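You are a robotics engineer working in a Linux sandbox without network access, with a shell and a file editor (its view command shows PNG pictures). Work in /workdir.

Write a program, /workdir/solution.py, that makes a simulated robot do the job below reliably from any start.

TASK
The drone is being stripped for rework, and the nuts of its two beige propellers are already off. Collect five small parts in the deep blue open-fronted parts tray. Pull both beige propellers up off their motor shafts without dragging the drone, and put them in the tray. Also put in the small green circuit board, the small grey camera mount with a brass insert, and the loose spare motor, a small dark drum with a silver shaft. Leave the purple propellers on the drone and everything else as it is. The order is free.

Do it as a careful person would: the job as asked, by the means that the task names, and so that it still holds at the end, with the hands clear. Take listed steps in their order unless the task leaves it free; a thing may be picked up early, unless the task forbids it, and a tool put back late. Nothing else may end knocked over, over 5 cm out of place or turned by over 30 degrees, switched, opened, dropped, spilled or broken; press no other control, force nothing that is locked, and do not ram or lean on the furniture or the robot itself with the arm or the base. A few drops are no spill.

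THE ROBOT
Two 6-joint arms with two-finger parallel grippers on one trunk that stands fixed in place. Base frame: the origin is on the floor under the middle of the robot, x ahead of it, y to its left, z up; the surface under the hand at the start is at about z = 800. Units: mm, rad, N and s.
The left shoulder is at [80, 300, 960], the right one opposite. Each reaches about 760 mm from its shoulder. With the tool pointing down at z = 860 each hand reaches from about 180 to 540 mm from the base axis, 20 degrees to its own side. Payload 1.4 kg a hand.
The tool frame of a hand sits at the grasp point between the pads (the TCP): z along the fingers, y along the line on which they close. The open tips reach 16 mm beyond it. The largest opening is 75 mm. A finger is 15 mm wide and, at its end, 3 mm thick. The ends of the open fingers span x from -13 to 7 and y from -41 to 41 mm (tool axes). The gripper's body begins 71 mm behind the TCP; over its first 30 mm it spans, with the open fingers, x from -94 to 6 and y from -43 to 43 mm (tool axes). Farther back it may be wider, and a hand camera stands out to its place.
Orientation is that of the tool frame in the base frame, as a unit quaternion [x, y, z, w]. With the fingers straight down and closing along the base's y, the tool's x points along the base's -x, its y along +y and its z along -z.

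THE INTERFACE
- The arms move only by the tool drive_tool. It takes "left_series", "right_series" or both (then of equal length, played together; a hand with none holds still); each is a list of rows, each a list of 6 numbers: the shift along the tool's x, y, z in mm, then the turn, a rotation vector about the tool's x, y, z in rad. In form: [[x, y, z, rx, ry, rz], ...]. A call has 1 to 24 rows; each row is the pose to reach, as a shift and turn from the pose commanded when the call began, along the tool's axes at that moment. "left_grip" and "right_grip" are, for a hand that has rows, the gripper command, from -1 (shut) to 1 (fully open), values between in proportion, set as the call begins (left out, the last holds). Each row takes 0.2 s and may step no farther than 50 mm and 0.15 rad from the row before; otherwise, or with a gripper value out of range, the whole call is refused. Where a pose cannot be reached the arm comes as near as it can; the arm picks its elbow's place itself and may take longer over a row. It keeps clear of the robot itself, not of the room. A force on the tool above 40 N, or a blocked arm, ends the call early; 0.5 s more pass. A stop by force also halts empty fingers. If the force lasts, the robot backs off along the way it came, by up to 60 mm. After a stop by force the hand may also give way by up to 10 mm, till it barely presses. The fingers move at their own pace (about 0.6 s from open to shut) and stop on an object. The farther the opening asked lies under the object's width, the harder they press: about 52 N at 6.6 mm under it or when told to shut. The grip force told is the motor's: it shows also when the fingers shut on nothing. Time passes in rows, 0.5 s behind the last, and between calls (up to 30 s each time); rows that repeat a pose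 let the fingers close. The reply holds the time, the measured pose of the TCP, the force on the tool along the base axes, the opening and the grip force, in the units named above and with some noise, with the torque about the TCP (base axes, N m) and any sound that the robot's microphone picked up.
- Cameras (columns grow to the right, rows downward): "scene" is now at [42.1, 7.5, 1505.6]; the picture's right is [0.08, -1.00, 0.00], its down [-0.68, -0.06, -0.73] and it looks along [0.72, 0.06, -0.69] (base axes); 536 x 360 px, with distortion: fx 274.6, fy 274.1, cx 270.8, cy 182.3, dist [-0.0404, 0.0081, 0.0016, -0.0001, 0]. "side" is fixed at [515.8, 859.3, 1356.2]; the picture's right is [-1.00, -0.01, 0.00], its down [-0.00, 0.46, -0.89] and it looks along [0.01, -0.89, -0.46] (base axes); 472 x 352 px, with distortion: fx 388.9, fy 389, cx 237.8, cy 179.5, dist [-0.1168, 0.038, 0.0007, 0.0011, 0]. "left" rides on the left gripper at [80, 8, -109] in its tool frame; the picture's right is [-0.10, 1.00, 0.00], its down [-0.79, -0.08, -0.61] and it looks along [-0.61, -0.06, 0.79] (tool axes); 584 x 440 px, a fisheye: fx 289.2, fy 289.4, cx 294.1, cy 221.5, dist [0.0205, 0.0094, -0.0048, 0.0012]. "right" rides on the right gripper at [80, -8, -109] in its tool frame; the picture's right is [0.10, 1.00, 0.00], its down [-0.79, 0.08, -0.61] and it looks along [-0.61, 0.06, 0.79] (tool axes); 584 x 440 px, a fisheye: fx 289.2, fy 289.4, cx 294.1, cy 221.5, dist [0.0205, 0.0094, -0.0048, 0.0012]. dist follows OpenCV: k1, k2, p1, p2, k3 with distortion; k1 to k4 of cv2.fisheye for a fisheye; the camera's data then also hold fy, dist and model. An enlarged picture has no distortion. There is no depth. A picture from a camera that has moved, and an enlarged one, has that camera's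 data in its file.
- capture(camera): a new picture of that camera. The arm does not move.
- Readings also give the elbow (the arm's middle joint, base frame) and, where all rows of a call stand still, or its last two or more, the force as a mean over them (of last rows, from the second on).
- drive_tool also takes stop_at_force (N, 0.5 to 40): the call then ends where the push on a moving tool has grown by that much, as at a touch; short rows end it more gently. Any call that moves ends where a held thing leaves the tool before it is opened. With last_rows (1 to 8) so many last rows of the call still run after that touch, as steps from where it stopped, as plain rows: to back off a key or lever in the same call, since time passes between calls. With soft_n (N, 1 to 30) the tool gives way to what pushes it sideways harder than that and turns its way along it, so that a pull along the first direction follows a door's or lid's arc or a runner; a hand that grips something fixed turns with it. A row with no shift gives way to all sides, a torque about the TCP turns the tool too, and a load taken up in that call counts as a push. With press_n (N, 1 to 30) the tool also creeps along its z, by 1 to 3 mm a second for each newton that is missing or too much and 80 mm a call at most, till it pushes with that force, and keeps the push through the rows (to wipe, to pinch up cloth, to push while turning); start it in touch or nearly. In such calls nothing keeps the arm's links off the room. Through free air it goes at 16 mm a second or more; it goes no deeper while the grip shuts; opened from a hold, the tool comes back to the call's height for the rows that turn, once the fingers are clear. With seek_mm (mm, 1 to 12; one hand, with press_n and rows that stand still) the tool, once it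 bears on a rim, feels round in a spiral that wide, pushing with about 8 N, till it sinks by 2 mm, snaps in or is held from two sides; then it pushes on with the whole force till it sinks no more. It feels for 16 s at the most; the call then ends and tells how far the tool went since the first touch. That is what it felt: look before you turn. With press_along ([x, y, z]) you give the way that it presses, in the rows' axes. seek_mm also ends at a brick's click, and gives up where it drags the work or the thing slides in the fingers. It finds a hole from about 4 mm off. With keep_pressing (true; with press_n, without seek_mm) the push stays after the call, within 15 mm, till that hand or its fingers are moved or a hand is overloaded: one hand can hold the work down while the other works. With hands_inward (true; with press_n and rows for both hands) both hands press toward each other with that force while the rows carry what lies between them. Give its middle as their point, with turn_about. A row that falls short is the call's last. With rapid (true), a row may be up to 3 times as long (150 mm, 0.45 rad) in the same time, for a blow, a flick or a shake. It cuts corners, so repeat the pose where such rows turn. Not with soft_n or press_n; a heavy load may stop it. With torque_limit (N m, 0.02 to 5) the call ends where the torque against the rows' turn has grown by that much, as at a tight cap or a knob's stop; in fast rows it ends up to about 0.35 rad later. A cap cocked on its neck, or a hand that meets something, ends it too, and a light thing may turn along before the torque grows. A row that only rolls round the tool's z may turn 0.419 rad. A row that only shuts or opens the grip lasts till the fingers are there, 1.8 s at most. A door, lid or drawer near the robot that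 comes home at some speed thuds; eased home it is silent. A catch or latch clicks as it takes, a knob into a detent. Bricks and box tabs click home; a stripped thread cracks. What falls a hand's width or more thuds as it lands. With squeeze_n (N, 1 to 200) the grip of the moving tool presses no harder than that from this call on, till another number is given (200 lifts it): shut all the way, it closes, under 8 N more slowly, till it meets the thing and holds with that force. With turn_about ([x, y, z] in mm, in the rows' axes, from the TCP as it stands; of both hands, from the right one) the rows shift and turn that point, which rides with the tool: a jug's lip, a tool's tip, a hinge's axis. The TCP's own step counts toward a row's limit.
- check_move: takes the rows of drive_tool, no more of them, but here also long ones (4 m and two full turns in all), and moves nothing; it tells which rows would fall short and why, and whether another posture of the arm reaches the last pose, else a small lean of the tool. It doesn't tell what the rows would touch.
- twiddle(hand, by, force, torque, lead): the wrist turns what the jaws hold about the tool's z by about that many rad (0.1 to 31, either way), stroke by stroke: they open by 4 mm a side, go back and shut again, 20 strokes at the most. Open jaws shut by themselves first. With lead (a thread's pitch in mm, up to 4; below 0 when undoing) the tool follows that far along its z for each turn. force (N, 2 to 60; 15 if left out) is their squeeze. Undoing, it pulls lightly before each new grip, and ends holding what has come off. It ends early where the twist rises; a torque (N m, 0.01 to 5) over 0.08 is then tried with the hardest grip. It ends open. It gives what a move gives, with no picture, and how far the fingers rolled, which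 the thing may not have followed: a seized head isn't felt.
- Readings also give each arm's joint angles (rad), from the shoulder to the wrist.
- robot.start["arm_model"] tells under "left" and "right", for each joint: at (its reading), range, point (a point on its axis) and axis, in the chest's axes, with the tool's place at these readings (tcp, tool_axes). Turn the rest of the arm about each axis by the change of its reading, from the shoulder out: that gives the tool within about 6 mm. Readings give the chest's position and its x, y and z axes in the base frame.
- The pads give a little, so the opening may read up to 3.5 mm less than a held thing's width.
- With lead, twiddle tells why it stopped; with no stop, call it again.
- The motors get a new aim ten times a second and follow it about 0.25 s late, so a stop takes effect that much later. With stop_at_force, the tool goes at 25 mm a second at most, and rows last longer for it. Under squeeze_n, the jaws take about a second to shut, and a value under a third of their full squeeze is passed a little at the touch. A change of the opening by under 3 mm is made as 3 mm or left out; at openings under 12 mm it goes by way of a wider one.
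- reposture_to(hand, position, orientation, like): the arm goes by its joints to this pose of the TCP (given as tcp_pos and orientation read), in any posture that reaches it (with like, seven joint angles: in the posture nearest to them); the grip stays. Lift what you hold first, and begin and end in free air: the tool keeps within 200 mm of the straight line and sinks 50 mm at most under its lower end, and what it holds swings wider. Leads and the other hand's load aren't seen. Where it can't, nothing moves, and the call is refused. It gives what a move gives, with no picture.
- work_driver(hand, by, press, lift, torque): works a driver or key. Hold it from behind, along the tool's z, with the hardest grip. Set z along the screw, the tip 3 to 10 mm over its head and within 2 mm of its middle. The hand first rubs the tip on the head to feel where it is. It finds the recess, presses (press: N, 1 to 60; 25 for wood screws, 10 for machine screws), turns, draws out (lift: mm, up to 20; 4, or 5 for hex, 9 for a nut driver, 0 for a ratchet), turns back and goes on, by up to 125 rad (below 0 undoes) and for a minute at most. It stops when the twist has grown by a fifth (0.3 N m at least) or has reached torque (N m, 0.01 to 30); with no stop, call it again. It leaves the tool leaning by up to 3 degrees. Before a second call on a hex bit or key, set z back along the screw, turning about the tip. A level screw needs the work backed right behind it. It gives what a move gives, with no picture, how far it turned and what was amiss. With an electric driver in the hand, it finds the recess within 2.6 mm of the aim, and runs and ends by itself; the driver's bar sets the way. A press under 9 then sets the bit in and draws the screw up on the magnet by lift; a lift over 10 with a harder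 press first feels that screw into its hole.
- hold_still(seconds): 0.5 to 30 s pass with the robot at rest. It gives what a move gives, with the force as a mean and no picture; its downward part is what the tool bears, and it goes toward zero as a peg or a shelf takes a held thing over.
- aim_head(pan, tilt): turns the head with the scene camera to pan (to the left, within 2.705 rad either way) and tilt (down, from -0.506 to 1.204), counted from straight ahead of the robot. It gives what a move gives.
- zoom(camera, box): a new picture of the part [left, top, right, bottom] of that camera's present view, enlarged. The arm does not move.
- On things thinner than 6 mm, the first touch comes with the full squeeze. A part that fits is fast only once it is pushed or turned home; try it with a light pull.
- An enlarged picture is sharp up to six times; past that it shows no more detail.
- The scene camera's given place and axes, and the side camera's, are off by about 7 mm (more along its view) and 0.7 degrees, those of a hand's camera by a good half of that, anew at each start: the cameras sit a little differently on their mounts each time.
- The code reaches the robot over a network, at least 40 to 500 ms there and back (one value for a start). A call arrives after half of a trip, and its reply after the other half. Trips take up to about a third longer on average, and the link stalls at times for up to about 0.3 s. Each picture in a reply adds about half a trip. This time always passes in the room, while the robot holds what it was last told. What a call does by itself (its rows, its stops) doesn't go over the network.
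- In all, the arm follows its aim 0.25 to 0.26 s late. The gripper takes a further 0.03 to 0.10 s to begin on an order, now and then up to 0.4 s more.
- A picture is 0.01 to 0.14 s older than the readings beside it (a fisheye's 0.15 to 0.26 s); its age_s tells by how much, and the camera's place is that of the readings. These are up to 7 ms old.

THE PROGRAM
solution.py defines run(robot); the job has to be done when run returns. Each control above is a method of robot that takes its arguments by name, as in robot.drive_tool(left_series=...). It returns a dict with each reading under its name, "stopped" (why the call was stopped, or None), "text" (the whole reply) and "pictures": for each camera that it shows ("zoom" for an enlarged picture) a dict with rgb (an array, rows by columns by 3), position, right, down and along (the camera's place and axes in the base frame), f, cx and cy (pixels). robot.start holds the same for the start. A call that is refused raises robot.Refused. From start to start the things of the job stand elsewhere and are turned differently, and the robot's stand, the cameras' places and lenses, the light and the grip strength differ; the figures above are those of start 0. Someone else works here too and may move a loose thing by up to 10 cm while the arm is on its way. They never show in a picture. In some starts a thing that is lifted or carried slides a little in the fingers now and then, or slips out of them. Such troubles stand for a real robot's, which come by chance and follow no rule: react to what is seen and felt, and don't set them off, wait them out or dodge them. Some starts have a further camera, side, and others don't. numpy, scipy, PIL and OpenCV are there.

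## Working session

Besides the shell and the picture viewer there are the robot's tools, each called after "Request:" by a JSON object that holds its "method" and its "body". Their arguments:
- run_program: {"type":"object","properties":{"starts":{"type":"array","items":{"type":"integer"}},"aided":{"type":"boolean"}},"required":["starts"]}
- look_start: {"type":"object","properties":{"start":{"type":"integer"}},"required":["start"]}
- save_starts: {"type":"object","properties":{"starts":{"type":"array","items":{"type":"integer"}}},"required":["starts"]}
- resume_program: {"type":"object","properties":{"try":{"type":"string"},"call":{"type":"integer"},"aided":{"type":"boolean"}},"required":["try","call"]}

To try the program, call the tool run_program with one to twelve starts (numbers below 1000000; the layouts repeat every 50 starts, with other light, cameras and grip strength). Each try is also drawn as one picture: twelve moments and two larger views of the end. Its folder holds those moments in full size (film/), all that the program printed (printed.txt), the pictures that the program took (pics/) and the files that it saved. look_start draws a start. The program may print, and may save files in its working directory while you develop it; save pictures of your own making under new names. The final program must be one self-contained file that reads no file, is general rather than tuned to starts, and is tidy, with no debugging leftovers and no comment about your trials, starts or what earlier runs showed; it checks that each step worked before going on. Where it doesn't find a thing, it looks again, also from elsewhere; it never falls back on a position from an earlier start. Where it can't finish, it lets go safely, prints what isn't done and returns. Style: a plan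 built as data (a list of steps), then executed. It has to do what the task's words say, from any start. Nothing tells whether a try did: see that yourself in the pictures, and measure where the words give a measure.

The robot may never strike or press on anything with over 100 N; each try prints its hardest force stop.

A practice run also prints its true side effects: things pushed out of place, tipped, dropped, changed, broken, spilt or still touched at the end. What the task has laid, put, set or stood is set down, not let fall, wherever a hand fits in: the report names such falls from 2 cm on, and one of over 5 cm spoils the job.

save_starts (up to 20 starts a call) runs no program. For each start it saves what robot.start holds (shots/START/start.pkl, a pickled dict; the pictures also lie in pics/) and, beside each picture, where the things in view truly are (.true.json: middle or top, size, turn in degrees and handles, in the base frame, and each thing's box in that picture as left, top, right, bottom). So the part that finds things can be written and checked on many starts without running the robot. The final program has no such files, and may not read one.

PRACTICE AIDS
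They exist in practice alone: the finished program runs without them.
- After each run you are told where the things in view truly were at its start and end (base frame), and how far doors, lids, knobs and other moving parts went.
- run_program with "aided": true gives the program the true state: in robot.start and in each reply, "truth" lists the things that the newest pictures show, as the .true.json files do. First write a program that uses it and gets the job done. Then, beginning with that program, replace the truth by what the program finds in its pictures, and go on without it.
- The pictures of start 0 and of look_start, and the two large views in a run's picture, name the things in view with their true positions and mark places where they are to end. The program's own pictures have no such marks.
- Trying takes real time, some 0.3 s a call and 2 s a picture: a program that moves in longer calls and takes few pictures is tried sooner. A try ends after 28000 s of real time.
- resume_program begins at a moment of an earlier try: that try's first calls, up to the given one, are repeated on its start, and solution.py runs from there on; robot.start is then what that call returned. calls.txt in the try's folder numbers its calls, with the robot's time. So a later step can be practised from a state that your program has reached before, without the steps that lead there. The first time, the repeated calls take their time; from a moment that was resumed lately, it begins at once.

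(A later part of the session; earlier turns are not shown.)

```bash
cd /workdir; wc -l src/*.py dev/*.py dev/*.sh | tail -70; cat src/10_base.py src/20_arm.py
```

```text
    30 dev/ex1.py
    26 dev/ex2.py
    25 dev/ex3.py
    18 dev/ex4.py
    61 dev/ex5.py
    20 dev/ex6.py
    13 dev/ex7.py
    44 dev/ex8.py
    46 dev/ex9.py
    49 dev/explore_head.py
    29 dev/fric.py
     9 dev/g_edge.py
    19 dev/g_face.py
    14 dev/g_hub.py
    13 dev/grid.py
    35 dev/kin.py
     8 dev/layouts.py
    30 dev/lib.py
    48 dev/log.py
    23 dev/mkck.py
     8 dev/mont.py
    13 dev/r1.py
    32 dev/r2.py
    32 dev/r3.py
    47 dev/reg.py
    21 dev/replay.py
    16 dev/summ.py
    19 dev/t1.py
    10 dev/t10.py
     4 dev/t11.py
    22 dev/t12.py
    19 dev/t13.py
    12 dev/t14.py
    11 dev/t15.py
    18 dev/t16.py
     4 dev/t17.py
     4 dev/t18.py
    22 dev/t19.py
    15 dev/t2.py
    10 dev/t20.py
    13 dev/t21.py
     3 dev/t22.py
    24 dev/t23.py
    28 dev/t24.py
     8 dev/t25.py
    23 dev/t26.py
    15 dev/t27.py
    10 dev/t28.py
    31 dev/t29.py
    22 dev/t3.py
    16 dev/t30.py
    23 dev/t31.py
    27 dev/t32.py
    14 dev/t33.py
    21 dev/t34.py
    12 dev/t35.py
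    19 dev/t36.py
     9 dev/t37.py
    12 dev/t38.py
    21 dev/t39.py
    13 dev/t4.py
    26 dev/t5.py
    11 dev/t6.py
    23 dev/t7.py
    17 dev/t8.py
    13 dev/t9.py
    18 dev/views.py
     5 dev/build.sh
     2 dev/show.sh
  3137 total
"""Collect two beige propellers, a circuit board, a camera mount and a spare motor in the blue tray.

All places are kept in the frame of the head camera's map of the bench. A hand camera's picture is
matched against that map to tell where the hand truly is, since the motors' readings are off.
Units are mm, rad and N.
"""
import collections
import contextlib
import copy
import functools
import itertools
import re
from dataclasses import dataclass, replace

import cv2
import numpy as np
from scipy.optimize import least_squares, minimize
from scipy.spatial.distance import cdist
from scipy.spatial.transform import Rotation

BENCH, FELT, FELT_SPECKLE = 800.0, 805.0, 0.035
UP = np.array([0.0, 0.0, 1.0])
FULL_OPENING = 75.0
WORK_AREA = (200, 900), (-500, 700)
rad = np.radians


class Trouble(Exception):
    """A step did not work; the plan may look again and retry it."""


# ---------------------------------------------------------------- geometry

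def unit(v):
    return np.asarray(v, float) / np.linalg.norm(v)


def heading(angle):
    return np.array([np.cos(angle), np.sin(angle), 0.0])


def wrap(angle, period=2 * np.pi):
    return (angle + period / 2) % period - period / 2


def turn(vector):
    return cv2.Rodrigues(np.asarray(vector, float))[0]


def turn_of(matrix):
    return Rotation.from_matrix(matrix).as_rotvec()


def tool_axes(yaw, lean=0.0, side_lean=0.0):
    """Fingers down with the camera behind them, leaning toward yaw and then to the side."""
    return turn(yaw * UP) @ turn([0, -lean, 0]) @ turn([side_lean, 0, 0]) @ np.diag([-1.0, 1.0, -1.0])


@dataclass
class Pose:
    p: np.ndarray
    R: np.ndarray

    def __matmul__(self, other):
        return Pose(self.p + self.R @ other.p, self.R @ other.R)

    def inverse(self):
        return Pose(-self.R.T @ self.p, self.R.T)

    def carry(self, points):
        return np.asarray(points, float) @ self.R.T + self.p

    def local(self, points):
        return (np.asarray(points, float) - self.p) @ self.R

    def hits(self, rays, z):
        """Where rays, given along the pose's own axes, meet a level."""
        rays = rays @ self.R.T
        return self.p + rays * ((z - self.p[2]) / rays[..., 2:])

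    def shifted(self, shift):
        return Pose(self.p + shift, self.R)

    def nudged(self, twist):
        """Shifted and turned (about its own origin) along the base axes."""
        return Pose(self.p + twist[:3], turn(twist[3:]) @ self.R)

    def twist_to(self, other):
        return np.r_[other.p - self.p, turn_of(other.R @ self.R.T)]

    def line_to(self, other, step=40.0, angle=0.12):
        twist = self.twist_to(other)
        count = int(max(1, np.ceil(np.linalg.norm(twist[:3]) / step), np.ceil(np.linalg.norm(twist[3:]) / angle)))
        return [self.nudged(twist * (i + 1) / count) for i in range(count)]


def thinned(start, poses, step=36.0, angle=0.12):
    """Rows that follow a path, each as long as a row may well be."""
    fine = [pose for a, b in zip([start] + poses, poses) for pose in a.line_to(b, step / 5, angle / 5)]
    rows = [start]
    for pose, following in zip(fine, fine[1:]):
        twist = rows[-1].twist_to(following)
        if np.linalg.norm(twist[:3]) > step or np.linalg.norm(twist[3:]) > angle:
            rows.append(pose)
    return rows[1:] + [fine[-1]]


# ---------------------------------------------------------------- pictures

class View:
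    """A picture with its lens and its camera's pose."""

    def __init__(self, picture):
        self.rgb = np.asarray(picture["rgb"])
        self.height, self.width = self.rgb.shape[:2]
        u, _, vt = np.linalg.svd(np.array([picture["right"], picture["down"], picture["along"]], float).T)
        self.pose = Pose(np.array(picture["position"], float), u @ vt)
        self.focal = np.array([picture["f"], picture.get("fy", picture["f"])])
        self.middle = np.array([picture["cx"], picture["cy"]])
        self.dist = np.array(picture.get("dist", np.zeros(5)), float)
        self.fisheye = picture.get("model") == "fisheye"
        self.usable = np.ones((self.height, self.width), bool)
        if self.fisheye:
            rows, columns = np.mgrid[:self.height, :self.width]
            self.usable = np.hypot(columns - self.middle[0], rows - self.middle[1]) < 1.08 * self.focal[0]

    def placed(self, pose):
        view = copy.copy(self)
        view.pose = pose
        return view

    def reduced(self, width):
        view, scale = copy.copy(self), width / self.width
        view.rgb = cv2.resize(self.rgb, None, fx=scale, fy=scale, interpolation=cv2.INTER_AREA)
        view.height, view.width = view.rgb.shape[:2]
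        view.usable = cv2.resize(self.usable.astype(np.float32), (view.width, view.height), interpolation=cv2.INTER_AREA) > 0.99
        view.focal, view.middle = self.focal * scale, (self.middle + 0.5) * scale - 0.5
        return view

    def _fisheye_gain(self, angle):
        k, a2 = self.dist, np.minimum(angle * angle, 2.5)
        return 1 + a2 * (k[0] + a2 * (k[1] + a2 * (k[2] + a2 * k[3])))

    def _project(self, local):
        x, y, z, k = local[..., 0], local[..., 1], local[..., 2], self.dist
        if self.fisheye:
            r = np.maximum(np.hypot(x, y), 1e-9)
            angle = np.arctan2(r, z)
            gain = angle * self._fisheye_gain(angle) / r
            a, b = x * gain, y * gain
        else:
            z = np.maximum(z, 1e-3)
            x, y = x / z, y / z
            r2 = np.minimum(x * x + y * y, 4.0)
            gain = 1 + r2 * (k[0] + r2 * (k[1] + r2 * k[4]))
            a = x * gain + 2 * k[2] * x * y + k[3] * (r2 + 2 * x * x)
            b = y * gain + k[2] * (r2 + 2 * y * y) + 2 * k[3] * x * y
        return np.stack([a, b], -1) * self.focal + self.middle

    def pixels(self, points):
        return self._project(self.pose.local(points))

    def local_rays(self, pixels):
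        m = (np.asarray(pixels, float) - self.middle) / self.focal
        if self.fisheye:
            angle = r = np.maximum(np.linalg.norm(m, axis=-1, keepdims=True), 1e-9)
            for _ in range(6):
                angle = r / self._fisheye_gain(angle)
            return np.concatenate([m / r * np.sin(angle), np.cos(angle)], -1)
        rays = np.concatenate([m, np.ones_like(m[..., :1])], -1)
        for _ in range(6):
            rays[..., :2] += (pixels - self._project(rays)) / self.focal
        return rays / np.linalg.norm(rays, axis=-1, keepdims=True)

    def on_level(self, pixels, z):
        return self.pose.hits(self.local_rays(pixels), z)

    def sample(self, image, points):
        """The image's values where a 2D array of points shows, and which of them are in sight."""
        uv = np.clip(self.pixels(points), -10, 5000).astype(np.float32)
        seen = cv2.remap(self.usable.astype(np.float32), uv[..., 0], uv[..., 1], cv2.INTER_LINEAR) > 0.99
        return cv2.remap(image.astype(np.float32), uv[..., 0], uv[..., 1], cv2.INTER_LINEAR), seen


def level_grid(x_range, y_range, z, cell):
    x, y = np.meshgrid(np.arange(*x_range, cell), np.arange(*y_range, cell), indexing="ij")
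    return np.stack([x, y, np.full_like(x, z)], -1).astype(float)


def blur(image, sigma):
    return cv2.GaussianBlur(image.astype(np.float32), (0, 0), sigma)


def top_view(rgb, grid, eye, seen=None):
    """Colours over a level grid, as the picture of a camera at eye that looks straight down."""
    cell, corner = grid[1, 0, 0] - grid[0, 0, 0], grid[-1, -1]
    view = View({"rgb": np.clip(rgb, 0, 255).astype(np.uint8)[::-1, ::-1].copy(), "position": eye,
                 "right": [0, -1, 0], "down": [-1, 0, 0], "along": [0, 0, -1], "f": (eye[2] - corner[2]) / cell,
                 "cx": (corner[1] - eye[1]) / cell, "cy": (corner[0] - eye[0]) / cell})
    if seen is not None:
        view.usable = seen[::-1, ::-1].copy()
    return view


class Head:
    """The head camera. It stays as it is aimed, so that all its pictures share one frame."""

    CELL = 0.8

    def __init__(self, robot, pan, tilt):
        self.robot = robot
        robot.aim_head(pan=pan, tilt=tilt)
        self.twist = np.zeros(6)
        self.wide = self.capture()

    def mend(self, twist):
        self.twist = twist
        self.wide = self.capture()

    def _view(self, picture):
        view = View(picture)
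        return view.placed(view.pose.nudged(self.twist))

    def capture(self):
        return self._view(self.robot.capture(camera="scene")["pictures"]["scene"])

    def zoom(self, points):
        """An enlarged picture that takes in these points."""
        size = np.array([self.wide.width, self.wide.height], float)
        pixels = np.clip(self.wide.pixels(points).reshape(-1, 2), 0, size)
        half = size / 2 * np.clip((np.ptp(pixels, axis=0) / size).max(), 1 / 6, 1)
        middle = np.clip((pixels.min(0) + pixels.max(0)) / 2, half, size - half)
        reply = self.robot.zoom(camera="scene", box=np.r_[middle - half, middle + half].tolist())
        return self._view(reply["pictures"]["zoom"])

    def survey(self):
        """Enlarged pictures of the whole bench, joined to one as if the camera looked straight down."""
        wide = self.wide = self.capture()
        grid = level_grid(*WORK_AREA, BENCH, self.CELL)
        rough, _ = wide.sample(wide.rgb, grid)
        total, weights = np.zeros_like(rough), np.zeros(grid.shape[:2], np.float32)
        for tile in (tile for band in np.array_split(grid, 2) for tile in np.array_split(band, 4, axis=1)):
            view = self.zoom(tile[::10, ::10])
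            rgb, seen = view.sample(view.rgb, grid)
            weight = np.minimum(cv2.distanceTransform(seen.astype(np.uint8), cv2.DIST_L2, 3), 40) ** 2
            gain = (rough[seen].mean(0) + 1) / (rgb[seen].mean(0) + 1) if seen.any() else 1
            total += rgb * gain * weight[..., None]
            weights += weight
        return top_view((total + 1e-3 * rough) / (weights[..., None] + 1e-3), grid, wide.pose.p)


@dataclass
class Fix:
    """A camera's pose, the information matrix of its fit, and the matched rays and bench points."""
    pose: Pose
    information: np.ndarray
    rays: np.ndarray
    points: np.ndarray


def true_seat(eye, fixes, ends, length):
    """The twist that mends the head camera's height and tilt, from hand-camera fixes and a known length."""
    def misfit(x):
        mended = eye.nudged(np.r_[0, 0, x[:3], 0])
        a, b = mended.hits(eye.local(ends), ends[0][2])
        misses = [(fix.pose.nudged(twist).hits(fix.rays, fix.points[:, 2:])
                   - mended.hits(eye.local(fix.points), fix.points[:, 2:]))[:, :2].ravel()
                  for fix, twist in zip(fixes, x[3:].reshape(-1, 6))]
        return np.concatenate([[20 * (np.linalg.norm(a - b) - length), x[0] / 15, x[1] / 0.012, x[2] / 0.012]] + misses)

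    scale = [1, 0.002, 0.002] + [1, 1, 1, 0.005, 0.005, 0.005] * len(fixes)
    return np.r_[0, 0, least_squares(misfit, np.zeros(len(scale)), x_scale=scale).x[:3], 0]


class BenchMap:
    """The bench top's mottling seen from straight above; tells where a hand camera really is."""

    CELL, PATCH = 1.5, 14

    def __init__(self, survey):
        self.grid = level_grid(*WORK_AREA, BENCH, self.CELL)
        light = np.log(survey.rgb.mean(-1) + 12)
        speckle, _ = survey.sample(blur(abs(blur(light, 1.0) - blur(light, 3.0)), 6.0), self.grid)
        self.grid[speckle > FELT_SPECKLE, 2] = FELT
        self.texture, self.known = self._flatten(survey)

    def _flatten(self, view, window=np.s_[:, :]):
        grid = self.grid[window]
        grey, seen = view.sample(blur(np.log(view.rgb.mean(-1) + 12), 0.7), grid)
        blue, _ = view.sample(blueness(view.rgb), grid)
        seen &= blue < 0.1
        fine, coarse = (blur(grey * seen, s) / (blur(seen, s) + 1e-6) for s in (1.0, 6.0))
        return (np.tanh((fine - coarse) / 0.08) * seen).astype(np.float32), seen

    def _matches(self, view, reach):
        """Bench points as the view places them, and where the map has the same patches."""
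        h, height = self.PATCH, view.pose.p[2] - BENCH
        near = np.linalg.norm(self.grid[..., :2] - view.pose.p[:2], axis=-1) < 3.2 * height + 60
        if height < 15 or not near.any():
            return np.zeros((0, 3)), np.zeros((0, 3))
        rows, columns = np.flatnonzero(near.any(1)), np.flatnonzero(near.any(0))
        window = np.s_[rows[0]:rows[-1] + 1, columns[0]:columns[-1] + 1]
        texture, seen = self._flatten(view, window)
        grid, padded = self.grid[window], np.pad(self.texture[window], reach)
        whole = cv2.erode((seen & (self.known & near)[window]).astype(np.uint8), np.ones((2 * h + 1, 2 * h + 1)),
                          borderValue=0)
        stride = int(np.clip(np.sqrt(whole.sum() / 500), 5, 16))
        here, there = [], []
        for i, j in np.argwhere(whole[::stride, ::stride]) * stride:
            score = cv2.matchTemplate(padded[i - h:i + h + 2 * reach + 1, j - h:j + h + 2 * reach + 1],
                                      texture[i - h:i + h + 1, j - h:j + h + 1], cv2.TM_CCOEFF_NORMED)
            _, best, _, (b, a) = cv2.minMaxLoc(score)
            if best > 0.55 and 0 < a < 2 * reach and 0 < b < 2 * reach:
                shift = [a + peak_offset(score[a - 1:a + 2, b]) - reach, b + peak_offset(score[a, b - 1:b + 2]) - reach, 0]
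                here.append(grid[i, j])
                there.append(grid[i, j] + self.CELL * np.array(shift))
        return np.array(here), np.array(there)

    def locate(self, view, reach=28):
        """Where the camera truly is, or None."""
        guess, twist = view.pose, np.zeros(6)
        for reach, tolerance in ((reach, 4.0), (6, 2.0), (3, 1.2)):
            here, there = self._matches(view, reach)
            if len(here) < 25:
                return None
            _, agree = cv2.findHomography(here[:, :2], there[:, :2], cv2.RANSAC, tolerance)
            agree = agree.ravel() > 0
            if agree.sum() < 20:
                return None
            rays, there = view.local_rays(view.pixels(here[agree])), there[agree]

            def misfit(twist):
                return np.r_[(guess.nudged(twist).hits(rays, there[:, 2:]) - there)[:, :2].ravel(), twist[:3] / 15, twist[3:] / 0.1]

            fit = least_squares(misfit, twist, loss="soft_l1", f_scale=0.7, x_scale=[1, 1, 1, 0.01, 0.01, 0.01])
            twist = fit.x
            view = view.placed(guess.nudged(twist))
        if agree.sum() < 0.25 * len(agree) or np.linalg.norm(twist[:3]) > 45 or np.linalg.norm(twist[3:]) > 0.2:
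            return None
        return Fix(view.pose, fit.jac.T @ fit.jac / 4.0, rays, there)


def peak_offset(three):
    return 0.5 * (three[0] - three[2]) / min(three[0] - 2 * three[1] + three[2], -1e-6)


def blueness(rgb):
    """1 on the tray and the work mat, which can both be moved."""
    r, _, b = np.moveaxis(blur(rgb, 1.5), -1, 0)
    return ((b - r > 0.4 * b) & (b - r > 20)).astype(np.float32)


def tray_colour(rgb):
    """1 where a pixel has the tray's deep blue, as opposed to the work mat's sky blue."""
    r, g, b = np.moveaxis(blur(rgb, 0.7), -1, 0)
    return ((b - r > 0.27 * b) & (b - r > 12) & (g - r < 0.44 * (b - r)) & (g - r > 0.02 * (b - r))).astype(np.float32)


# ---------------------------------------------------------------- the arms

UPPER_ARM, FOREARM, WRIST_LINK, ELBOW_BEND = 264.0, 252.24, 74.0, 0.2402
WRIST_TO_TCP = np.array([44.0, 0.0, 166.3])
JOINT_LOW = np.array([-2.4, -1.45, 0.62, -1.49, -1.45, -2.0])
JOINT_HIGH = np.array([2.4, 2.0, 2.95, 1.49, 1.45, 2.0])
FINGER_CORNER = np.array([6.5, 0.0, 15.5])
FRICTION_LAG, SHOULDER_LAG = np.array([3, 7, 6, 5, 4, 3]) / 1000, np.array([0, 7.5, 0, 0, 0, 0]) / 1000


class Arm:
    """One arm. Poses are true ones, in the map's frame, unless their name says 'read'."""

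    def __init__(self, robot, side):
        self.robot, self.side = robot, side
        self.sign = 1.0 if side == "left" else -1.0
        self.root = np.array(robot.start["chest position"]) + [60.0, 300.0 * self.sign, 0.0]
        self.reply = robot.start
        self.commanded = self.read_pose()
        self.camera = self.commanded.inverse() @ View(robot.start["pictures"][side]).pose
        # Joint offsets (6) and the map's shift and turn (6), tracked by a Kalman filter.
        self.errors = np.zeros(12)
        self.covariance = np.diag(np.r_[rad([1.0, 1.0, 1.5, 3.0, 3.0, 3.0]), [10.0] * 3, [0.01] * 3] ** 2)
        self.sag = np.zeros(6)
        self.partner, self.located, self.pops, self.mishaps = None, False, 0, []

    # -- kinematics

    def links(self, q):
        """The tool's pose, and a point and the direction of each joint's axis."""
        R, p = np.eye(3), self.root.copy()
        points, axes = [], []
        offsets = ([0, 0, 0], [20, 0, 0], [0, 0, UPPER_ARM], [-60, 0, 245], [0, 0, WRIST_LINK], [0, 0, 0])
        for angle, offset, axis in zip(q, offsets, np.eye(3)[[2, 1, 1, 1, 0, 2]]):
            p = p + R @ offset
            points.append(p)
            axes.append(R @ axis)
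            R = R @ turn(axis * angle)
        return Pose(p + R @ WRIST_TO_TCP, R), np.array(points), np.array(axes)

    def joints(self, read):
        """Joint angles for a read pose; the elbow's goes below its limit where the pose is too far."""
        wrist = read.p - read.R @ WRIST_TO_TCP - self.root
        yaw = np.arctan2(wrist[1], wrist[0])
        m = turn(-yaw * UP) @ read.R
        pitch = wrap(np.arctan2(m[0, 2], m[2, 2]) - np.pi * 0.75) + np.pi * 0.75
        r = np.hypot(wrist[0], wrist[1]) - 20 - WRIST_LINK * np.sin(pitch)
        z = wrist[2] - WRIST_LINK * np.cos(pitch)
        bend = np.arccos(np.clip((r * r + z * z - UPPER_ARM ** 2 - FOREARM ** 2) / (2 * UPPER_ARM * FOREARM), -1, 1))
        shoulder = np.arctan2(r, z) - np.arctan2(FOREARM * np.sin(bend), UPPER_ARM + FOREARM * np.cos(bend))
        elbow = bend + ELBOW_BEND
        return np.array([yaw, shoulder, elbow, pitch - shoulder - elbow,
                         -np.arcsin(np.clip(m[1, 2], -1, 1)), np.arctan2(m[1, 0], m[1, 1])])

    def _error_matrix(self, read):
        _, points, axes = self.links(self.joints(read))
        return np.hstack([np.vstack([np.cross(axes, read.p - points).T, axes.T]), np.eye(6)])

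    def as_true(self, read):
        return read.nudged(self._error_matrix(read) @ self.errors)

    def as_read(self, pose):
        read = pose
        for _ in range(3):
            read = pose.nudged(-self._error_matrix(read) @ self.errors)
        return read

    def slack(self, read):
        """How far the nearest joint is from its limit; below zero the pose is out of reach."""
        q = self.joints(read)
        return min((q - JOINT_LOW).min(), (JOINT_HIGH - q).min())

    def doubt(self, pose):
        """A penalty for each time that the hand failed at about this pose."""
        twists = (pose.twist_to(other) for other in self.mishaps)
        return sum(6 for twist in twists if np.linalg.norm(twist[:3]) < 20 and np.linalg.norm(twist[3:]) < rad(10))

    # -- readings

    def read_pose(self):
        return Pose(np.array(self.reply[self.side + "_tcp_pos"]),
                    Rotation.from_quat(self.reply[self.side + "_orientation"]).as_matrix())

    def pose(self):
        return self.as_true(self.read_pose())

    def opening(self):
        return self.reply[self.side + "_gripper_width"]

    # -- moving

    def drive(self, reads, opening=None, **options):
        """Run through read poses, skipping one or two that are out of reach; raises Trouble at a refusal or a stop."""
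        if opening is not None:
            options[self.side + "_grip"] = float(np.clip(2 * opening / FULL_OPENING - 1, -1, 1))
        shorts = 0
        while reads:
            steps = [self.commanded.inverse() @ read for read in reads[:24]]
            options[self.side + "_series"] = [np.r_[s.p, turn_of(s.R)].tolist() for s in steps]
            try:
                self.reply = self.partner.reply = self.robot.drive_tool(**options)
            except self.robot.Refused as refusal:
                raise Trouble(f"a move was refused: {refusal}") from None
            self.pops += "pop" in str(self.reply.get("heard"))
            short = re.search(r"out of reach[^\n]*?row (\d+)", self.reply["text"])
            done = int(short[1]) if short else len(steps)
            self.commanded = self.read_pose() if short or self.reply["stopped"] else reads[done - 1]
            shorts += bool(short)
            if self.reply["stopped"] or shorts > 2:
                raise Trouble(self.reply["stopped"] or f"the {self.side} arm cannot go that way")
            reads = reads[done:]
            if short and reads:
                reads = self.commanded.line_to(reads[0]) + reads[1:]

    def push_by(self, shift, step=4.0):
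        """Shift the aim, keeping whatever lead it has over the soft joints."""
        self.drive(self.commanded.line_to(self.commanded.shifted(shift), step))

    def glide(self, reads, step=14.0, touching=False):
        """Pass through read poses in straight lines, aiming ahead of each joint by what friction makes it trail."""
        if not reads:
            raise Trouble(f"the {self.side} hand cannot reach that far")
        path, rows = [self.read_pose()], [self.commanded]
        for read in reads:
            path += path[-1].line_to(read, step, 0.08)
        q = np.array([self.joints(read) for read in path])
        lags = (FRICTION_LAG + SHOULDER_LAG * q[1:, 1:2].clip(0)) * np.tanh(np.diff(q, axis=0) / 0.0015)
        for aim in np.clip(q[1:] + self.sag + lags, JOINT_LOW, JOINT_HIGH):
            rows += rows[-1].line_to(self.links(aim)[0])
        self.drive(rows[1:])
        miss = np.linalg.norm(self.read_pose().p - reads[-1].p)
        dbg("glide", self.side, len(rows) - 1, touching, self.read_pose().p - reads[-1].p, (q[-1] - self.joints(self.read_pose())) * 1e3, self.sag * 1e3)  # dev
        if not touching and miss > 25:
            raise Trouble(f"something holds the {self.side} hand back")
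        if not touching and miss < 8:
            self.sag = np.clip(self.sag + 0.3 * (q[-1] - self.joints(self.read_pose())), -0.02, 0.02)

    def settle(self, pose, within=2.0):
        """Bring the hand to rest at the pose; gives how far off it stays."""
        for _ in range(3):
            if np.linalg.norm(self.pose().p - pose.p) > within:
                self.glide([self.as_read(pose)], 6.0)
        return np.linalg.norm(self.pose().p - pose.p)

    def lean_on(self, pose, depth):
        """Lower the hand slowly toward a depth under the pose, so that it rests lightly on what is there."""
        self.glide([self.as_read(pose.shifted(-depth * UP))], 4.0, touching=True)

    def grip(self, opening, squeeze=200.0, rows=5):
        with contextlib.suppress(Trouble):
            self.drive([self.commanded] * rows, opening, squeeze_n=float(squeeze))
        return self.opening()

    # -- the hand camera

    def look(self, load=None):
        return self.own_view(self.robot.capture(camera=self.side)["pictures"][self.side], load)

    def own_view(self, picture, load=None):
        """A picture of this hand's camera, placed where the hand is, with the hand and its load masked."""
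        view = View(picture)
        own, half = view.placed(self.camera), self.opening() / 2
        finger = [(x, y, z) for x, z, thick in ((8, 17, 3), (-6, 17, 3), (8, -12, 9), (8, -58, 34), (8, -73, 34), (-97, -58, 34))
                  for y in (half - 1, half + thick)]
        body = [(x, y, z) for x, z in ((9, -62), (9, -95), (-15, -150), (-97, -62)) for y in (-46, 0, 46)]
        mask = np.zeros(view.usable.shape, np.uint8)
        for points in (np.array(finger), np.array(finger) * [1, -1, 1], body):
            cv2.fillConvexPoly(mask, cv2.convexHull(own.pixels(points).astype(np.int32)), 1)
        for pixel in () if load is None else own.pixels(load[:, :3]).astype(int):
            cv2.circle(mask, pixel.tolist(), 14, 1, -1)
        view.usable = view.usable & (cv2.dilate(mask, np.ones((7, 7))) == 0)
        return view.placed(self.pose() @ self.camera)

    def calibrate_camera(self):
        """Find the camera's true seat on the hand from the open fingertips, dark before a light wall."""
        view = View(self.robot.capture(camera=self.side)["pictures"][self.side])
        self.camera = self.read_pose().inverse() @ view.pose
        own, rays = view.placed(self.camera), []
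        half = self.opening() / 2 + 1.9
        for side in (-1, 1):
            u, v = own.pixels(FINGER_CORNER + [0, side * half, 0]).astype(int)
            patch = cv2.resize(view.rgb[v - 30:v + 40, u - 35:u + 35].max(-1), None, fx=4, fy=4,
                               interpolation=cv2.INTER_CUBIC)
            light, dark = np.percentile(patch, [70, 2])
            _, labels, stats, _ = cv2.connectedComponentsWithStats((patch < 0.55 * light + 0.45 * dark).astype(np.uint8))
            finger = np.bincount(labels[-1], minlength=2)[1:].argmax() + 1
            if light < 1.8 * dark or len(stats) < 2 or not 8 < stats[finger, cv2.CC_STAT_TOP] < 230:
                return False
            rows, columns = np.nonzero(labels == finger)
            tip = np.array([columns[rows <= rows.min() + 3].mean(), rows.min()])
            rays.append(self.camera.R @ own.local_rays((tip + 0.5) / 4 - 0.5 + [u - 35, v - 30]))
        ranges = np.linalg.lstsq(np.array([-rays[0], rays[1]]).T, [0, 2 * half, 0], rcond=None)[0]
        left, right = rays[0] * ranges[0], rays[1] * ranges[1]
        seat = FINGER_CORNER - (left + right) / 2
        if np.linalg.norm(right - left - [0, 2 * half, 0]) > 3.5 or np.linalg.norm(seat - self.camera.p) > 24:
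            return False
        self.camera = Pose(seat, self.camera.R)
        return True

    def correct(self, fix):
        """Take in a measured pose of the hand camera."""
        read, seen = self.read_pose(), fix.pose @ self.camera.inverse()
        lever = np.eye(6)
        lever[:3, 3:] = np.cross(np.eye(3), seen.p - fix.pose.p).T
        noise = lever @ np.linalg.inv(fix.information) @ lever.T
        noise += np.diag(np.r_[[0.01 * max(seen.p[2] - BENCH, 30)] * 3, [0.003] * 3] ** 2)
        self.covariance += np.diag(np.r_[[0.002] * 3, [0.006] * 3, [1.0] * 3, [0.002] * 3] ** 2)
        H = self._error_matrix(read)
        gain = self.covariance @ H.T @ np.linalg.inv(H @ self.covariance @ H.T + noise)
        self.errors += gain @ (read.twist_to(seen) - H @ self.errors)
        self.covariance -= gain @ H @ self.covariance
        self.located = True
```

```bash
cd /workdir; cat src/30_see.py src/40_room.py
```

```text
# ---------------------------------------------------------------- finding things

BLADE_LENGTH, BLADE_PITCH, HUB_HEIGHT = 65.0, rad(22), 7.0
MOUNTED_LEVEL, BELL_LEVEL, MOTOR_SPACING = BENCH + 42.0, BENCH + 38.0, 181.0
BENCH_EDGE = -375.0
DRUM_RADIUS, DRUM_HEIGHT = 14.0, 19.0
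TRAY_LENGTH, TRAY_WIDTH, TRAY_HEIGHT, TRAY_FRONT, TRAY_FLOOR = 235.0, 146.0, 125.0, 64.0, 4.0
THIRDS = np.arange(3) * 2 * np.pi / 3
RING = np.array([heading(a) for a in rad(np.arange(0, 360, 10))])


@dataclass
class Thing:
    """Something seen. Its x axis runs along its long side, or along a blade; p is on what it rests on."""
    kind: str
    p: np.ndarray
    yaw: float = 0.0
    score: float = 0.0

    @property
    def pose(self):
        return Pose(self.p, turn(self.yaw * UP))


def around(point, radius):
    return (point[0] - radius, point[0] + radius), (point[1] - radius, point[1] + radius)


def peaks(score, least, apart):
    """Local maxima of a score picture, the best first."""
    tops = np.argwhere((score >= cv2.dilate(score, np.ones((apart, apart)))) & (score > least))
    return sorted(map(tuple, tops), key=lambda at: -score[at])


def disc(radius):
    return cv2.getStructuringElement(cv2.MORPH_ELLIPSE, (2 * radius + 1, 2 * radius + 1))


def rectangles(mask, seen, grid, least_area):
    """Middle, heading of the long side, both sides' lengths and the filled share of each blob wholly in sight."""
    cell = grid[1, 0, 0] - grid[0, 0, 0]
    hidden = cv2.dilate(np.pad(~seen[1:-1, 1:-1], 1, constant_values=True).astype(np.uint8), disc(1)) > 0
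    for contour in cv2.findContours(mask.astype(np.uint8), cv2.RETR_EXTERNAL, cv2.CHAIN_APPROX_NONE)[0]:
        columns, rows = contour[:, 0].T
        area = cv2.contourArea(contour) * cell ** 2
        if area > least_area and not hidden[rows, columns].any():
            middle, sides, angle = cv2.minAreaRect(grid[rows, columns, :2].astype(np.float32))
            yield (np.r_[middle, BENCH], rad(angle + 90 * (sides[0] < sides[1])),
                   np.sort(sides)[::-1] + cell, area / np.prod(sides))


def find_boards(view, area):
    grid = level_grid(*area, BENCH + 1.5, 0.8)
    rgb, seen = view.sample(view.rgb, grid)
    r, g, b = np.moveaxis(blur(rgb, 0.7), -1, 0)
    green = (g > 1.15 * r + 4) & (g > 1.1 * b + 3)
    mask = cv2.morphologyEx((green & seen).astype(np.uint8), cv2.MORPH_CLOSE, disc(6))
    return [Thing("board", middle, yaw, filled - abs(sides - 36).sum() / 20)
            for middle, yaw, sides, filled in rectangles(mask, seen, grid, 700) if abs(sides - 36).max() < 7]


def find_mounts(view, area):
    """Pale grey plates of the mount's size; one that shows a brass insert scores higher."""
    grid = level_grid(*area, BENCH + 2.5, 0.8)
    rgb, seen = view.sample(view.rgb, grid)
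    rgb = blur(rgb, 0.7)
    pale = np.log(rgb.min(-1) + 10)
    brass = (rgb[..., 0] > 1.45 * rgb[..., 2] + 12) & (rgb[..., 1] > 1.15 * rgb[..., 2] + 6)
    grey = seen & ((rgb.min(-1) > 0.72 * rgb.max(-1)) | brass)
    found = []
    for level in np.log([140, 110, 85, 65, 50]):
        mask = cv2.morphologyEx((grey & ((pale > level) | brass)).astype(np.uint8), cv2.MORPH_OPEN, disc(3))
        for middle, yaw, sides, filled in rectangles(cv2.morphologyEx(mask, cv2.MORPH_CLOSE, disc(3)), seen, grid, 900):
            if abs(sides - [45, 33]).max() < 6 and filled > 0.78:
                i, j = np.round((middle - grid[0, 0])[:2] / 0.8).astype(int)
                insert = brass[max(i - 28, 0):i + 29, max(j - 28, 0):j + 29].sum()
                found.append(Thing("mount", middle, yaw, filled - abs(sides - [44.5, 32.5]).sum() / 15 + (8 < insert < 200)))
    return distinct(found, 20)


def distinct(things, apart):
    kept = []
    for thing in sorted(things, key=lambda t: -t.score):
        if all(np.linalg.norm(thing.p - other.p) > apart for other in kept):
            kept.append(thing)
    return kept


def find_motors(view, area, level=BENCH + DRUM_HEIGHT):
    """Upright motors: a round spoked top at that level over a dark drum, with a bright shaft."""
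    grid = level_grid(*area, level, 1.0)
    light, red = np.log(view.rgb.mean(-1) + 10), np.log(view.rgb[..., 0] + 10.0)
    flat, seen = view.sample(light, grid)
    inner, outer = (np.pad(disc(r), 18 - r).astype(np.float32) for r in (13, 18))
    rough = cv2.filter2D(flat, -1, inner / inner.sum() - (outer - inner) / (outer - inner).sum())
    rough[cv2.erode(seen.astype(np.uint8), disc(16)) == 0] = 0
    shifts, found = level_grid((-6, 6.1), (-6, 6.1), 0, 0.5).reshape(-1, 1, 3), []
    for at in peaks(rough, 0.2, 15)[:60]:
        rim, outside = (view.sample(light, grid[at] + shifts + radius * RING)[0] for radius in (13.0, 15.3))
        edge = np.clip(rim - outside, -0.3, 0.9).mean(1)
        top = grid[at] + shifts[edge.argmax(), 0]
        facing = RING[RING @ unit((view.pose.p - top) * [1, 1, 0]) > 0.55]
        drum = np.median(view.sample(red, top + DRUM_RADIUS * facing - UP * np.arange(5.0, 13)[:, None, None])[0])
        dark = min(drum, np.median(outside[edge.argmax()]))
        spokes = view.sample(light, top + RING * np.arange(6.0, 11)[:, None, None])[0]
        colour = view.sample(view.rgb, top + RING * np.arange(6.0, 14)[:, None, None])[0].mean((0, 1))
        shaft = view.sample(light, top + 1.5 * RING[::6] + UP * np.arange(7.0, 13)[:, None, None])[0].max(1).mean()
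        score = min(edge.max() / 0.45, (spokes.mean() - dark) / 0.5, spokes.std() / 0.27, (shaft - dark) / 0.8)
        if score > 0.7 and colour.min() > 0.72 * colour.max():
            found.append(Thing("motor", top - UP * DRUM_HEIGHT, 0.0, score))
    return distinct(found, 20)


def paleness(view):
    return np.log(view.rgb[..., :2].min(-1) + 25.0)


def fit_propeller(view, centre, yaw):
    """Refine a propeller's hub and heading from the middle lines of its blades; or None."""
    pale, across, radii = paleness(view), np.arange(-13, 13.1, 0.5), np.arange(24.0, 57, 2)
    for _ in range(3):
        rows, misses = [], []
        for angle in yaw + THIRDS:
            along, side = heading(angle), heading(angle + np.pi / 2)
            strip, _ = view.sample(pale, centre + radii[:, None, None] * along + across[None, :, None] * side)
            for radius, line in zip(radii, strip):
                top = 18 + line[18:-18].argmax()
                floors = np.percentile(line[:top], 15), np.percentile(line[top:], 15)
                low, high = (np.flatnonzero(line < (line[top] + floor) / 2) for floor in floors)
                if line[top] - max(floors) > 0.12 and (low < top).any() and (high > top).any():
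                    rows.append([side[0], side[1], radius])
                    misses.append((across[low[low < top].max()] + across[high[high > top].min()]) / 2)
        if len(rows) < 25:
            return None
        rows, misses = np.array(rows), np.array(misses)
        fit = least_squares(lambda s: np.r_[rows @ s - misses, 0.2 * s[:2]], np.zeros(3), loss="soft_l1", f_scale=0.5)
        centre, yaw = centre + [fit.x[0], fit.x[1], 0], yaw + fit.x[2]
    return (centre, yaw) if (abs(fit.fun[:-2]) < 1.5).sum() >= 28 else None


def find_propellers(view, area, level=BENCH + HUB_HEIGHT / 2):
    """Beige three-bladed propellers lying flat at that level."""
    cell = 1.5
    grid = level_grid(*area, level, cell)
    pale, _ = view.sample(paleness(view), grid)
    offsets = level_grid((-60, 61), (-60, 61), 0, cell)
    angles = rad(np.arange(0, 360, 5))
    blades = []
    for angle in angles:
        along, across = offsets @ heading(angle), offsets @ heading(angle + np.pi / 2)
        strips = [((along > 22) & (along < 58) & (abs(across - at) < 2.2)).astype(np.float32) for at in (0, -13, 13)]
        middle, left, right = (cv2.filter2D(pale, -1, strip / strip.sum()) for strip in strips)
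        blades.append(middle - np.maximum(left, right))
    scores = np.reshape(blades, (3, -1) + pale.shape).min(0)
    best, found = scores.max(0), []
    for at in peaks(best, 0.15, 21)[:12]:
        fit = fit_propeller(view, grid[at], angles[scores[:, at[0], at[1]].argmax()])
        if fit is not None:
            lines = fit[0] + np.array([heading(fit[1] + a) for a in THIRDS])[:, None] * np.arange(14.0, 40, 2)[:, None]
            r, g, b = np.median(view.sample(view.rgb, lines)[0], axis=1).T
            if ((0.82 * r < g) & (g < 1.3 * r) & (b < 1.25 * g)).all():
                found.append(Thing("propeller", fit[0] - UP * HUB_HEIGHT / 2, fit[1], best[at]))
    return distinct(found, 25)


def tray_faces():
    """The tray's floor and walls; its x axis points to the low front."""
    x, y = TRAY_LENGTH / 2, TRAY_WIDTH / 2
    walls = (((x, y), (-x, y), TRAY_HEIGHT), ((x, -y), (-x, -y), TRAY_HEIGHT), ((-x, y), (-x, -y), TRAY_HEIGHT),
             ((x, y), (x, -y), TRAY_FRONT), ((x, y), (x, y - 11), TRAY_HEIGHT), ((x, -y), (x, 11 - y), TRAY_HEIGHT))
    return np.array([[(x, y, 0), (-x, y, 0), (-x, -y, 0), (x, -y, 0)]] +
                    [[(*a, 0), (*b, 0), (*b, top), (*a, top)] for a, b, top in walls], float)


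def tray_outline(view, tray):
    """1 where the tray shows in a picture without distortion, or with little."""
    drawn = np.zeros((2 * view.height, 2 * view.width), np.uint8)
    for face in view.pixels(tray.pose.carry(tray_faces())):
        cv2.fillConvexPoly(drawn, np.round((np.clip(face, -2e3, 4e3) * 2 + 0.5) * 16).astype(np.int32), 255, shift=4)
    return cv2.resize(drawn, (view.width, view.height), interpolation=cv2.INTER_AREA) / np.float32(255)


def fit_tray(view, blue, counted, start, step, stiffness=0.0):
    """Move a tray about till its outline best covers the blue; the score is the share of counted pixels that agree."""
    def tray_at(x):
        return Thing("tray", np.array([x[0], x[1], BENCH]), x[2] / 100)

    def misfit(x):
        wrong = (abs(tray_outline(view, tray_at(x)) - blue) * counted).sum() / ((blue * counted).sum() + 1)
        return wrong + stiffness * ((x - first) ** 2).sum()

    first = np.r_[start.p[:2], start.yaw * 100]
    fit = minimize(misfit, first, method="Nelder-Mead",
                   options=dict(initial_simplex=np.vstack([first, first + step * np.eye(3)]), xatol=0.2, fatol=1e-3))
    return replace(tray_at(fit.x), score=1 - fit.fun)


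def find_tray(view):
    """The tray, from its deep blue in a picture that shows all of it; or None."""
    view = view.reduced(450)
    blue = cv2.morphologyEx(tray_colour(view.rgb), cv2.MORPH_OPEN, disc(1))
    contours = cv2.findContours(blue.astype(np.uint8), cv2.RETR_EXTERNAL, cv2.CHAIN_APPROX_NONE)[0]
    if not contours:
        return None
    blue = cv2.drawContours(np.zeros_like(blue), [max(contours, key=cv2.contourArea)], -1, 1, cv2.FILLED)
    middle = view.on_level(np.argwhere(blue).mean(0)[::-1], BENCH + TRAY_HEIGHT / 2) - UP * TRAY_HEIGHT / 2
    starts = sorted((Thing("tray", middle, yaw) for yaw in rad(np.arange(0, 180, 15))),
                    key=lambda tray: abs(tray_outline(view, tray) - blue).sum())[:2]
    tray = max((fit_tray(view, blue, 1, replace(start, yaw=start.yaw + half), 10.0) for start in starts for half in (0, np.pi)),
               key=lambda tray: tray.score)
    return tray if tray.score > 0.85 else None


def follow_tray(view, tray):
    """The tray, from the parts of its outline that a hand's camera above it sees; None if it is not about there."""
    grid = level_grid(*around(tray.p, 300), BENCH + TRAY_HEIGHT / 2, 1.5)
    rgb, seen = view.sample(view.rgb, grid)
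    view = top_view(rgb, grid, view.pose.p, seen)
    outline = (tray_outline(view, tray) > 0.5).astype(np.uint8)
    band = (cv2.morphologyEx(outline, cv2.MORPH_GRADIENT, disc(14)) > 0) & view.usable
    tray = fit_tray(view, tray_colour(view.rgb), band, tray, 4.0, 3e-4)
    return tray if tray.score > 0.8 else None


# ---------------------------------------------------------------- keeping clear of things

FOREARM_EDGES = np.array([(x - 60.0, y, z, 22.0) for x in (-26, 26) for y in (-26, 26) for z in range(0, 220, 24)])


def spaced(low, high, gap=14.0):
    return np.linspace(low, high, int(np.ceil((high - low) / gap)) + 1)


@functools.lru_cache(maxsize=None)
def hand_shape(opening, sign):
    """Balls (x, y, z, radius) in the tool's frame: the fingers' ends, and the rest of the hand."""
    sections = ((16, -5, 2), (8, -13, 3.5), (0, -20, 5), (-12, -31, 7.5),
                (-28, -45, 14), (-42, -62, 20), (-55, -97, 28), (-71, -97, 32))
    fingers = np.array([(x, side * (opening / 2 + out), z, 0.0) for z, back, thick in sections for side in (-1, 1)
                        for x in spaced(back, 7) for out in (0, thick)])
    body = [(x, y, z, 0) for z in (-75, -95) for x in spaced(-97, 7) for y in spaced(-45, 45) if abs(y) == 45 or x in (-97, 7)]
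    body += [(-85, y, -102, 12) for y in (-10, 10)] + [(-44, 0, z, 30) for z in (-115, -145)]
    body += [(x, 0.1 * sign * x, -122, 9) for x in range(-6, 80, 12)] + [(85, 8 * sign, -117, 19)]
    ends = fingers[:, 2] > -20
    return fingers[ends], np.vstack([fingers[~ends], body])


def as_balls(points):
    return np.c_[points, np.zeros(len(points))]


def carried(pose, balls):
    return np.c_[pose.carry(balls[:, :3]), balls[:, 3]]


def arm_shape(arm, read):
    """Balls round the square forearm and the wrist."""
    q = arm.joints(read) + arm.errors[:6]
    _, points, axes = arm.links(q)
    forearm = Pose(points[2], turn(q[0] * UP) @ turn([0, q[1] + q[2], 0]))
    wrist = np.c_[[points[3], points[4], points[4] - 60 * axes[4]], [40.0, 37.0, 37.0]]
    return np.vstack([carried(forearm, FOREARM_EDGES), wrist]) + np.r_[arm.errors[6:9], 0]


def whole_arm(arm, read, opening):
    """Balls that the other arm keeps clear of."""
    hand = np.vstack(hand_shape(round(opening), arm.sign))
    return np.vstack([carried(arm.as_true(read), hand[::-2]), arm_shape(arm, read)]) + [0, 0, 0, 8]


def box(frame, x_range, y_range, top):
    """An upright box, given along a thing's axes."""
    middle = frame.pose.carry([np.mean(x_range), np.mean(y_range), 0])
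    return [middle[0], middle[1], frame.yaw, np.ptp(x_range) / 2, np.ptp(y_range) / 2, top]


def tray_boxes(tray):
    x, y, rim = TRAY_LENGTH / 2, TRAY_WIDTH / 2, BENCH + TRAY_HEIGHT
    sides = [box(tray, along, np.multiply(across, side), rim) for side in (-1, 1)
             for along, across in (((-x, x), (y - 3, y + 2)), ((x - 5, x), (y - 11, y)))]
    return sides + [box(tray, (-x, 20 - x), (-y, y), rim), box(tray, (x - 10, x), (-y, y), BENCH + TRAY_FRONT + 3)]


def drone_boxes(drone):
    """The drone, its mat and the cluttered back of the bench; the origin is midway between the front motors."""
    motors = [box(drone, (-14, 14), (y - 14, y + 14), BENCH + 54) for y in (-MOTOR_SPACING / 2, MOTOR_SPACING / 2)]
    return motors + [box(drone, x, y, BENCH + top) for x, y, top in (
        ((-90, 400), (-900, 900), 12), ((-28, 200), (-115, 115), 26), ((-15, 200), (-20, 20), 60),
        ((10, 200), (-25, 25), 102), ((70, 210), (-160, 160), 58), ((-10, 400), (240, 900), 85),
        ((-90, 400), (440, 900), 50), ((-90, 400), (-900, -320), 85))]


class Room:
    """Upright boxes, and the balls of the other arm, that an arm keeps clear of."""

    def __init__(self, boxes=(), balls=None):
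        self.boxes = np.array([[0, 0, 0, 185, 420, BENCH + 100]] + list(boxes), float)
        self.balls = balls

    def gaps(self, balls):
        x, y, yaw, half_x, half_y, top = self.boxes.T[:, :, None]
        dx, dy = balls[:, 0] - x, balls[:, 1] - y
        out = np.array([abs(dx * np.cos(yaw) + dy * np.sin(yaw)) - half_x,
                        abs(dy * np.cos(yaw) - dx * np.sin(yaw)) - half_y, balls[:, 2] - top])
        gaps = (np.linalg.norm(np.maximum(out, 0), axis=0) + np.minimum(out.max(0), 0)).min(0)
        if self.balls is not None:
            gaps = np.minimum(gaps, (cdist(balls[:, :3], self.balls[:, :3]) - self.balls[:, 3]).min(1))
        return gaps - balls[:, 3]

    def in_sight(self, eye, points):
        lines = points + (eye - points) * np.linspace(0.1, 1, 50)[:, None, None]
        return self.gaps(as_balls(lines.reshape(-1, 3))).min() > 2

    def clearance(self, arm, read, opening, load=None):
        """Room round the whole arm. Only the fingers' ends and the load may touch the bench."""
        pose = arm.as_true(read)
        ends, rest = hand_shape(round(opening), arm.sign)
        low = carried(pose, ends if load is None else np.vstack([ends, load]))
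        high = np.vstack([carried(pose, rest), arm_shape(arm, read)])
        return min(self.gaps(np.vstack([low, high])).min(), (high[:, 2] - high[:, 3]).min() - BENCH)


def reachable(arm, pose, most=rad(30), slack=0.0):
    """The read pose for this pose, leaned outward as little as brings it within reach; or None."""
    axis = np.cross(unit((pose.p - arm.root) * [1, 1, 0]), UP)
    read = arm.as_read(pose)
    for lean in np.arange(0, most + 1e-6, rad(1.5)):
        leaned = read.nudged(np.r_[0, 0, 0, axis * lean])
        if arm.slack(leaned) > slack:
            return leaned
    return None


def free_way(arm, goal, room, opening, load=None):
    """Read poses from here to the goal, arched over whatever is in the way; or None."""
    start, end = np.clip(arm.joints(arm.commanded), JOINT_LOW, JOINT_HIGH), arm.joints(goal)
    ends = hand_shape(round(opening), arm.sign)[0]
    low = ends if load is None else np.vstack([ends, load])

    def clearance(read):
        return min(room.clearance(arm, read, opening, load), arm.as_true(read).carry(low[:, :3])[:, 2].min() - BENCH)

    t = np.linspace(0, 1, 41)
    wanted = np.minimum(30, np.minimum(clearance(arm.commanded) - 4 + 80 * t, clearance(goal) - 4 + 80 * (1 - t)))
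    best, least = None, 15.0
    for arch, wait in itertools.product((0, 0.1, 0.2, 0.32, 0.45, 0.6), (0, 0.2)):
        progress = np.clip((t - wait) / (1 - 2 * wait), 0, 1)
        path = start + (end - start) * progress[:, None]
        path[:, 1] -= arch * np.minimum(1, 5 * np.minimum(t, 1 - t))
        reads = [arm.links(q)[0] for q in path]
        lack = (wanted - list(map(clearance, reads)))[1:].max()
        if lack < least:
            best, least = reads, lack
        if lack <= 0:
            break
    return best and thinned(arm.commanded, best)
```

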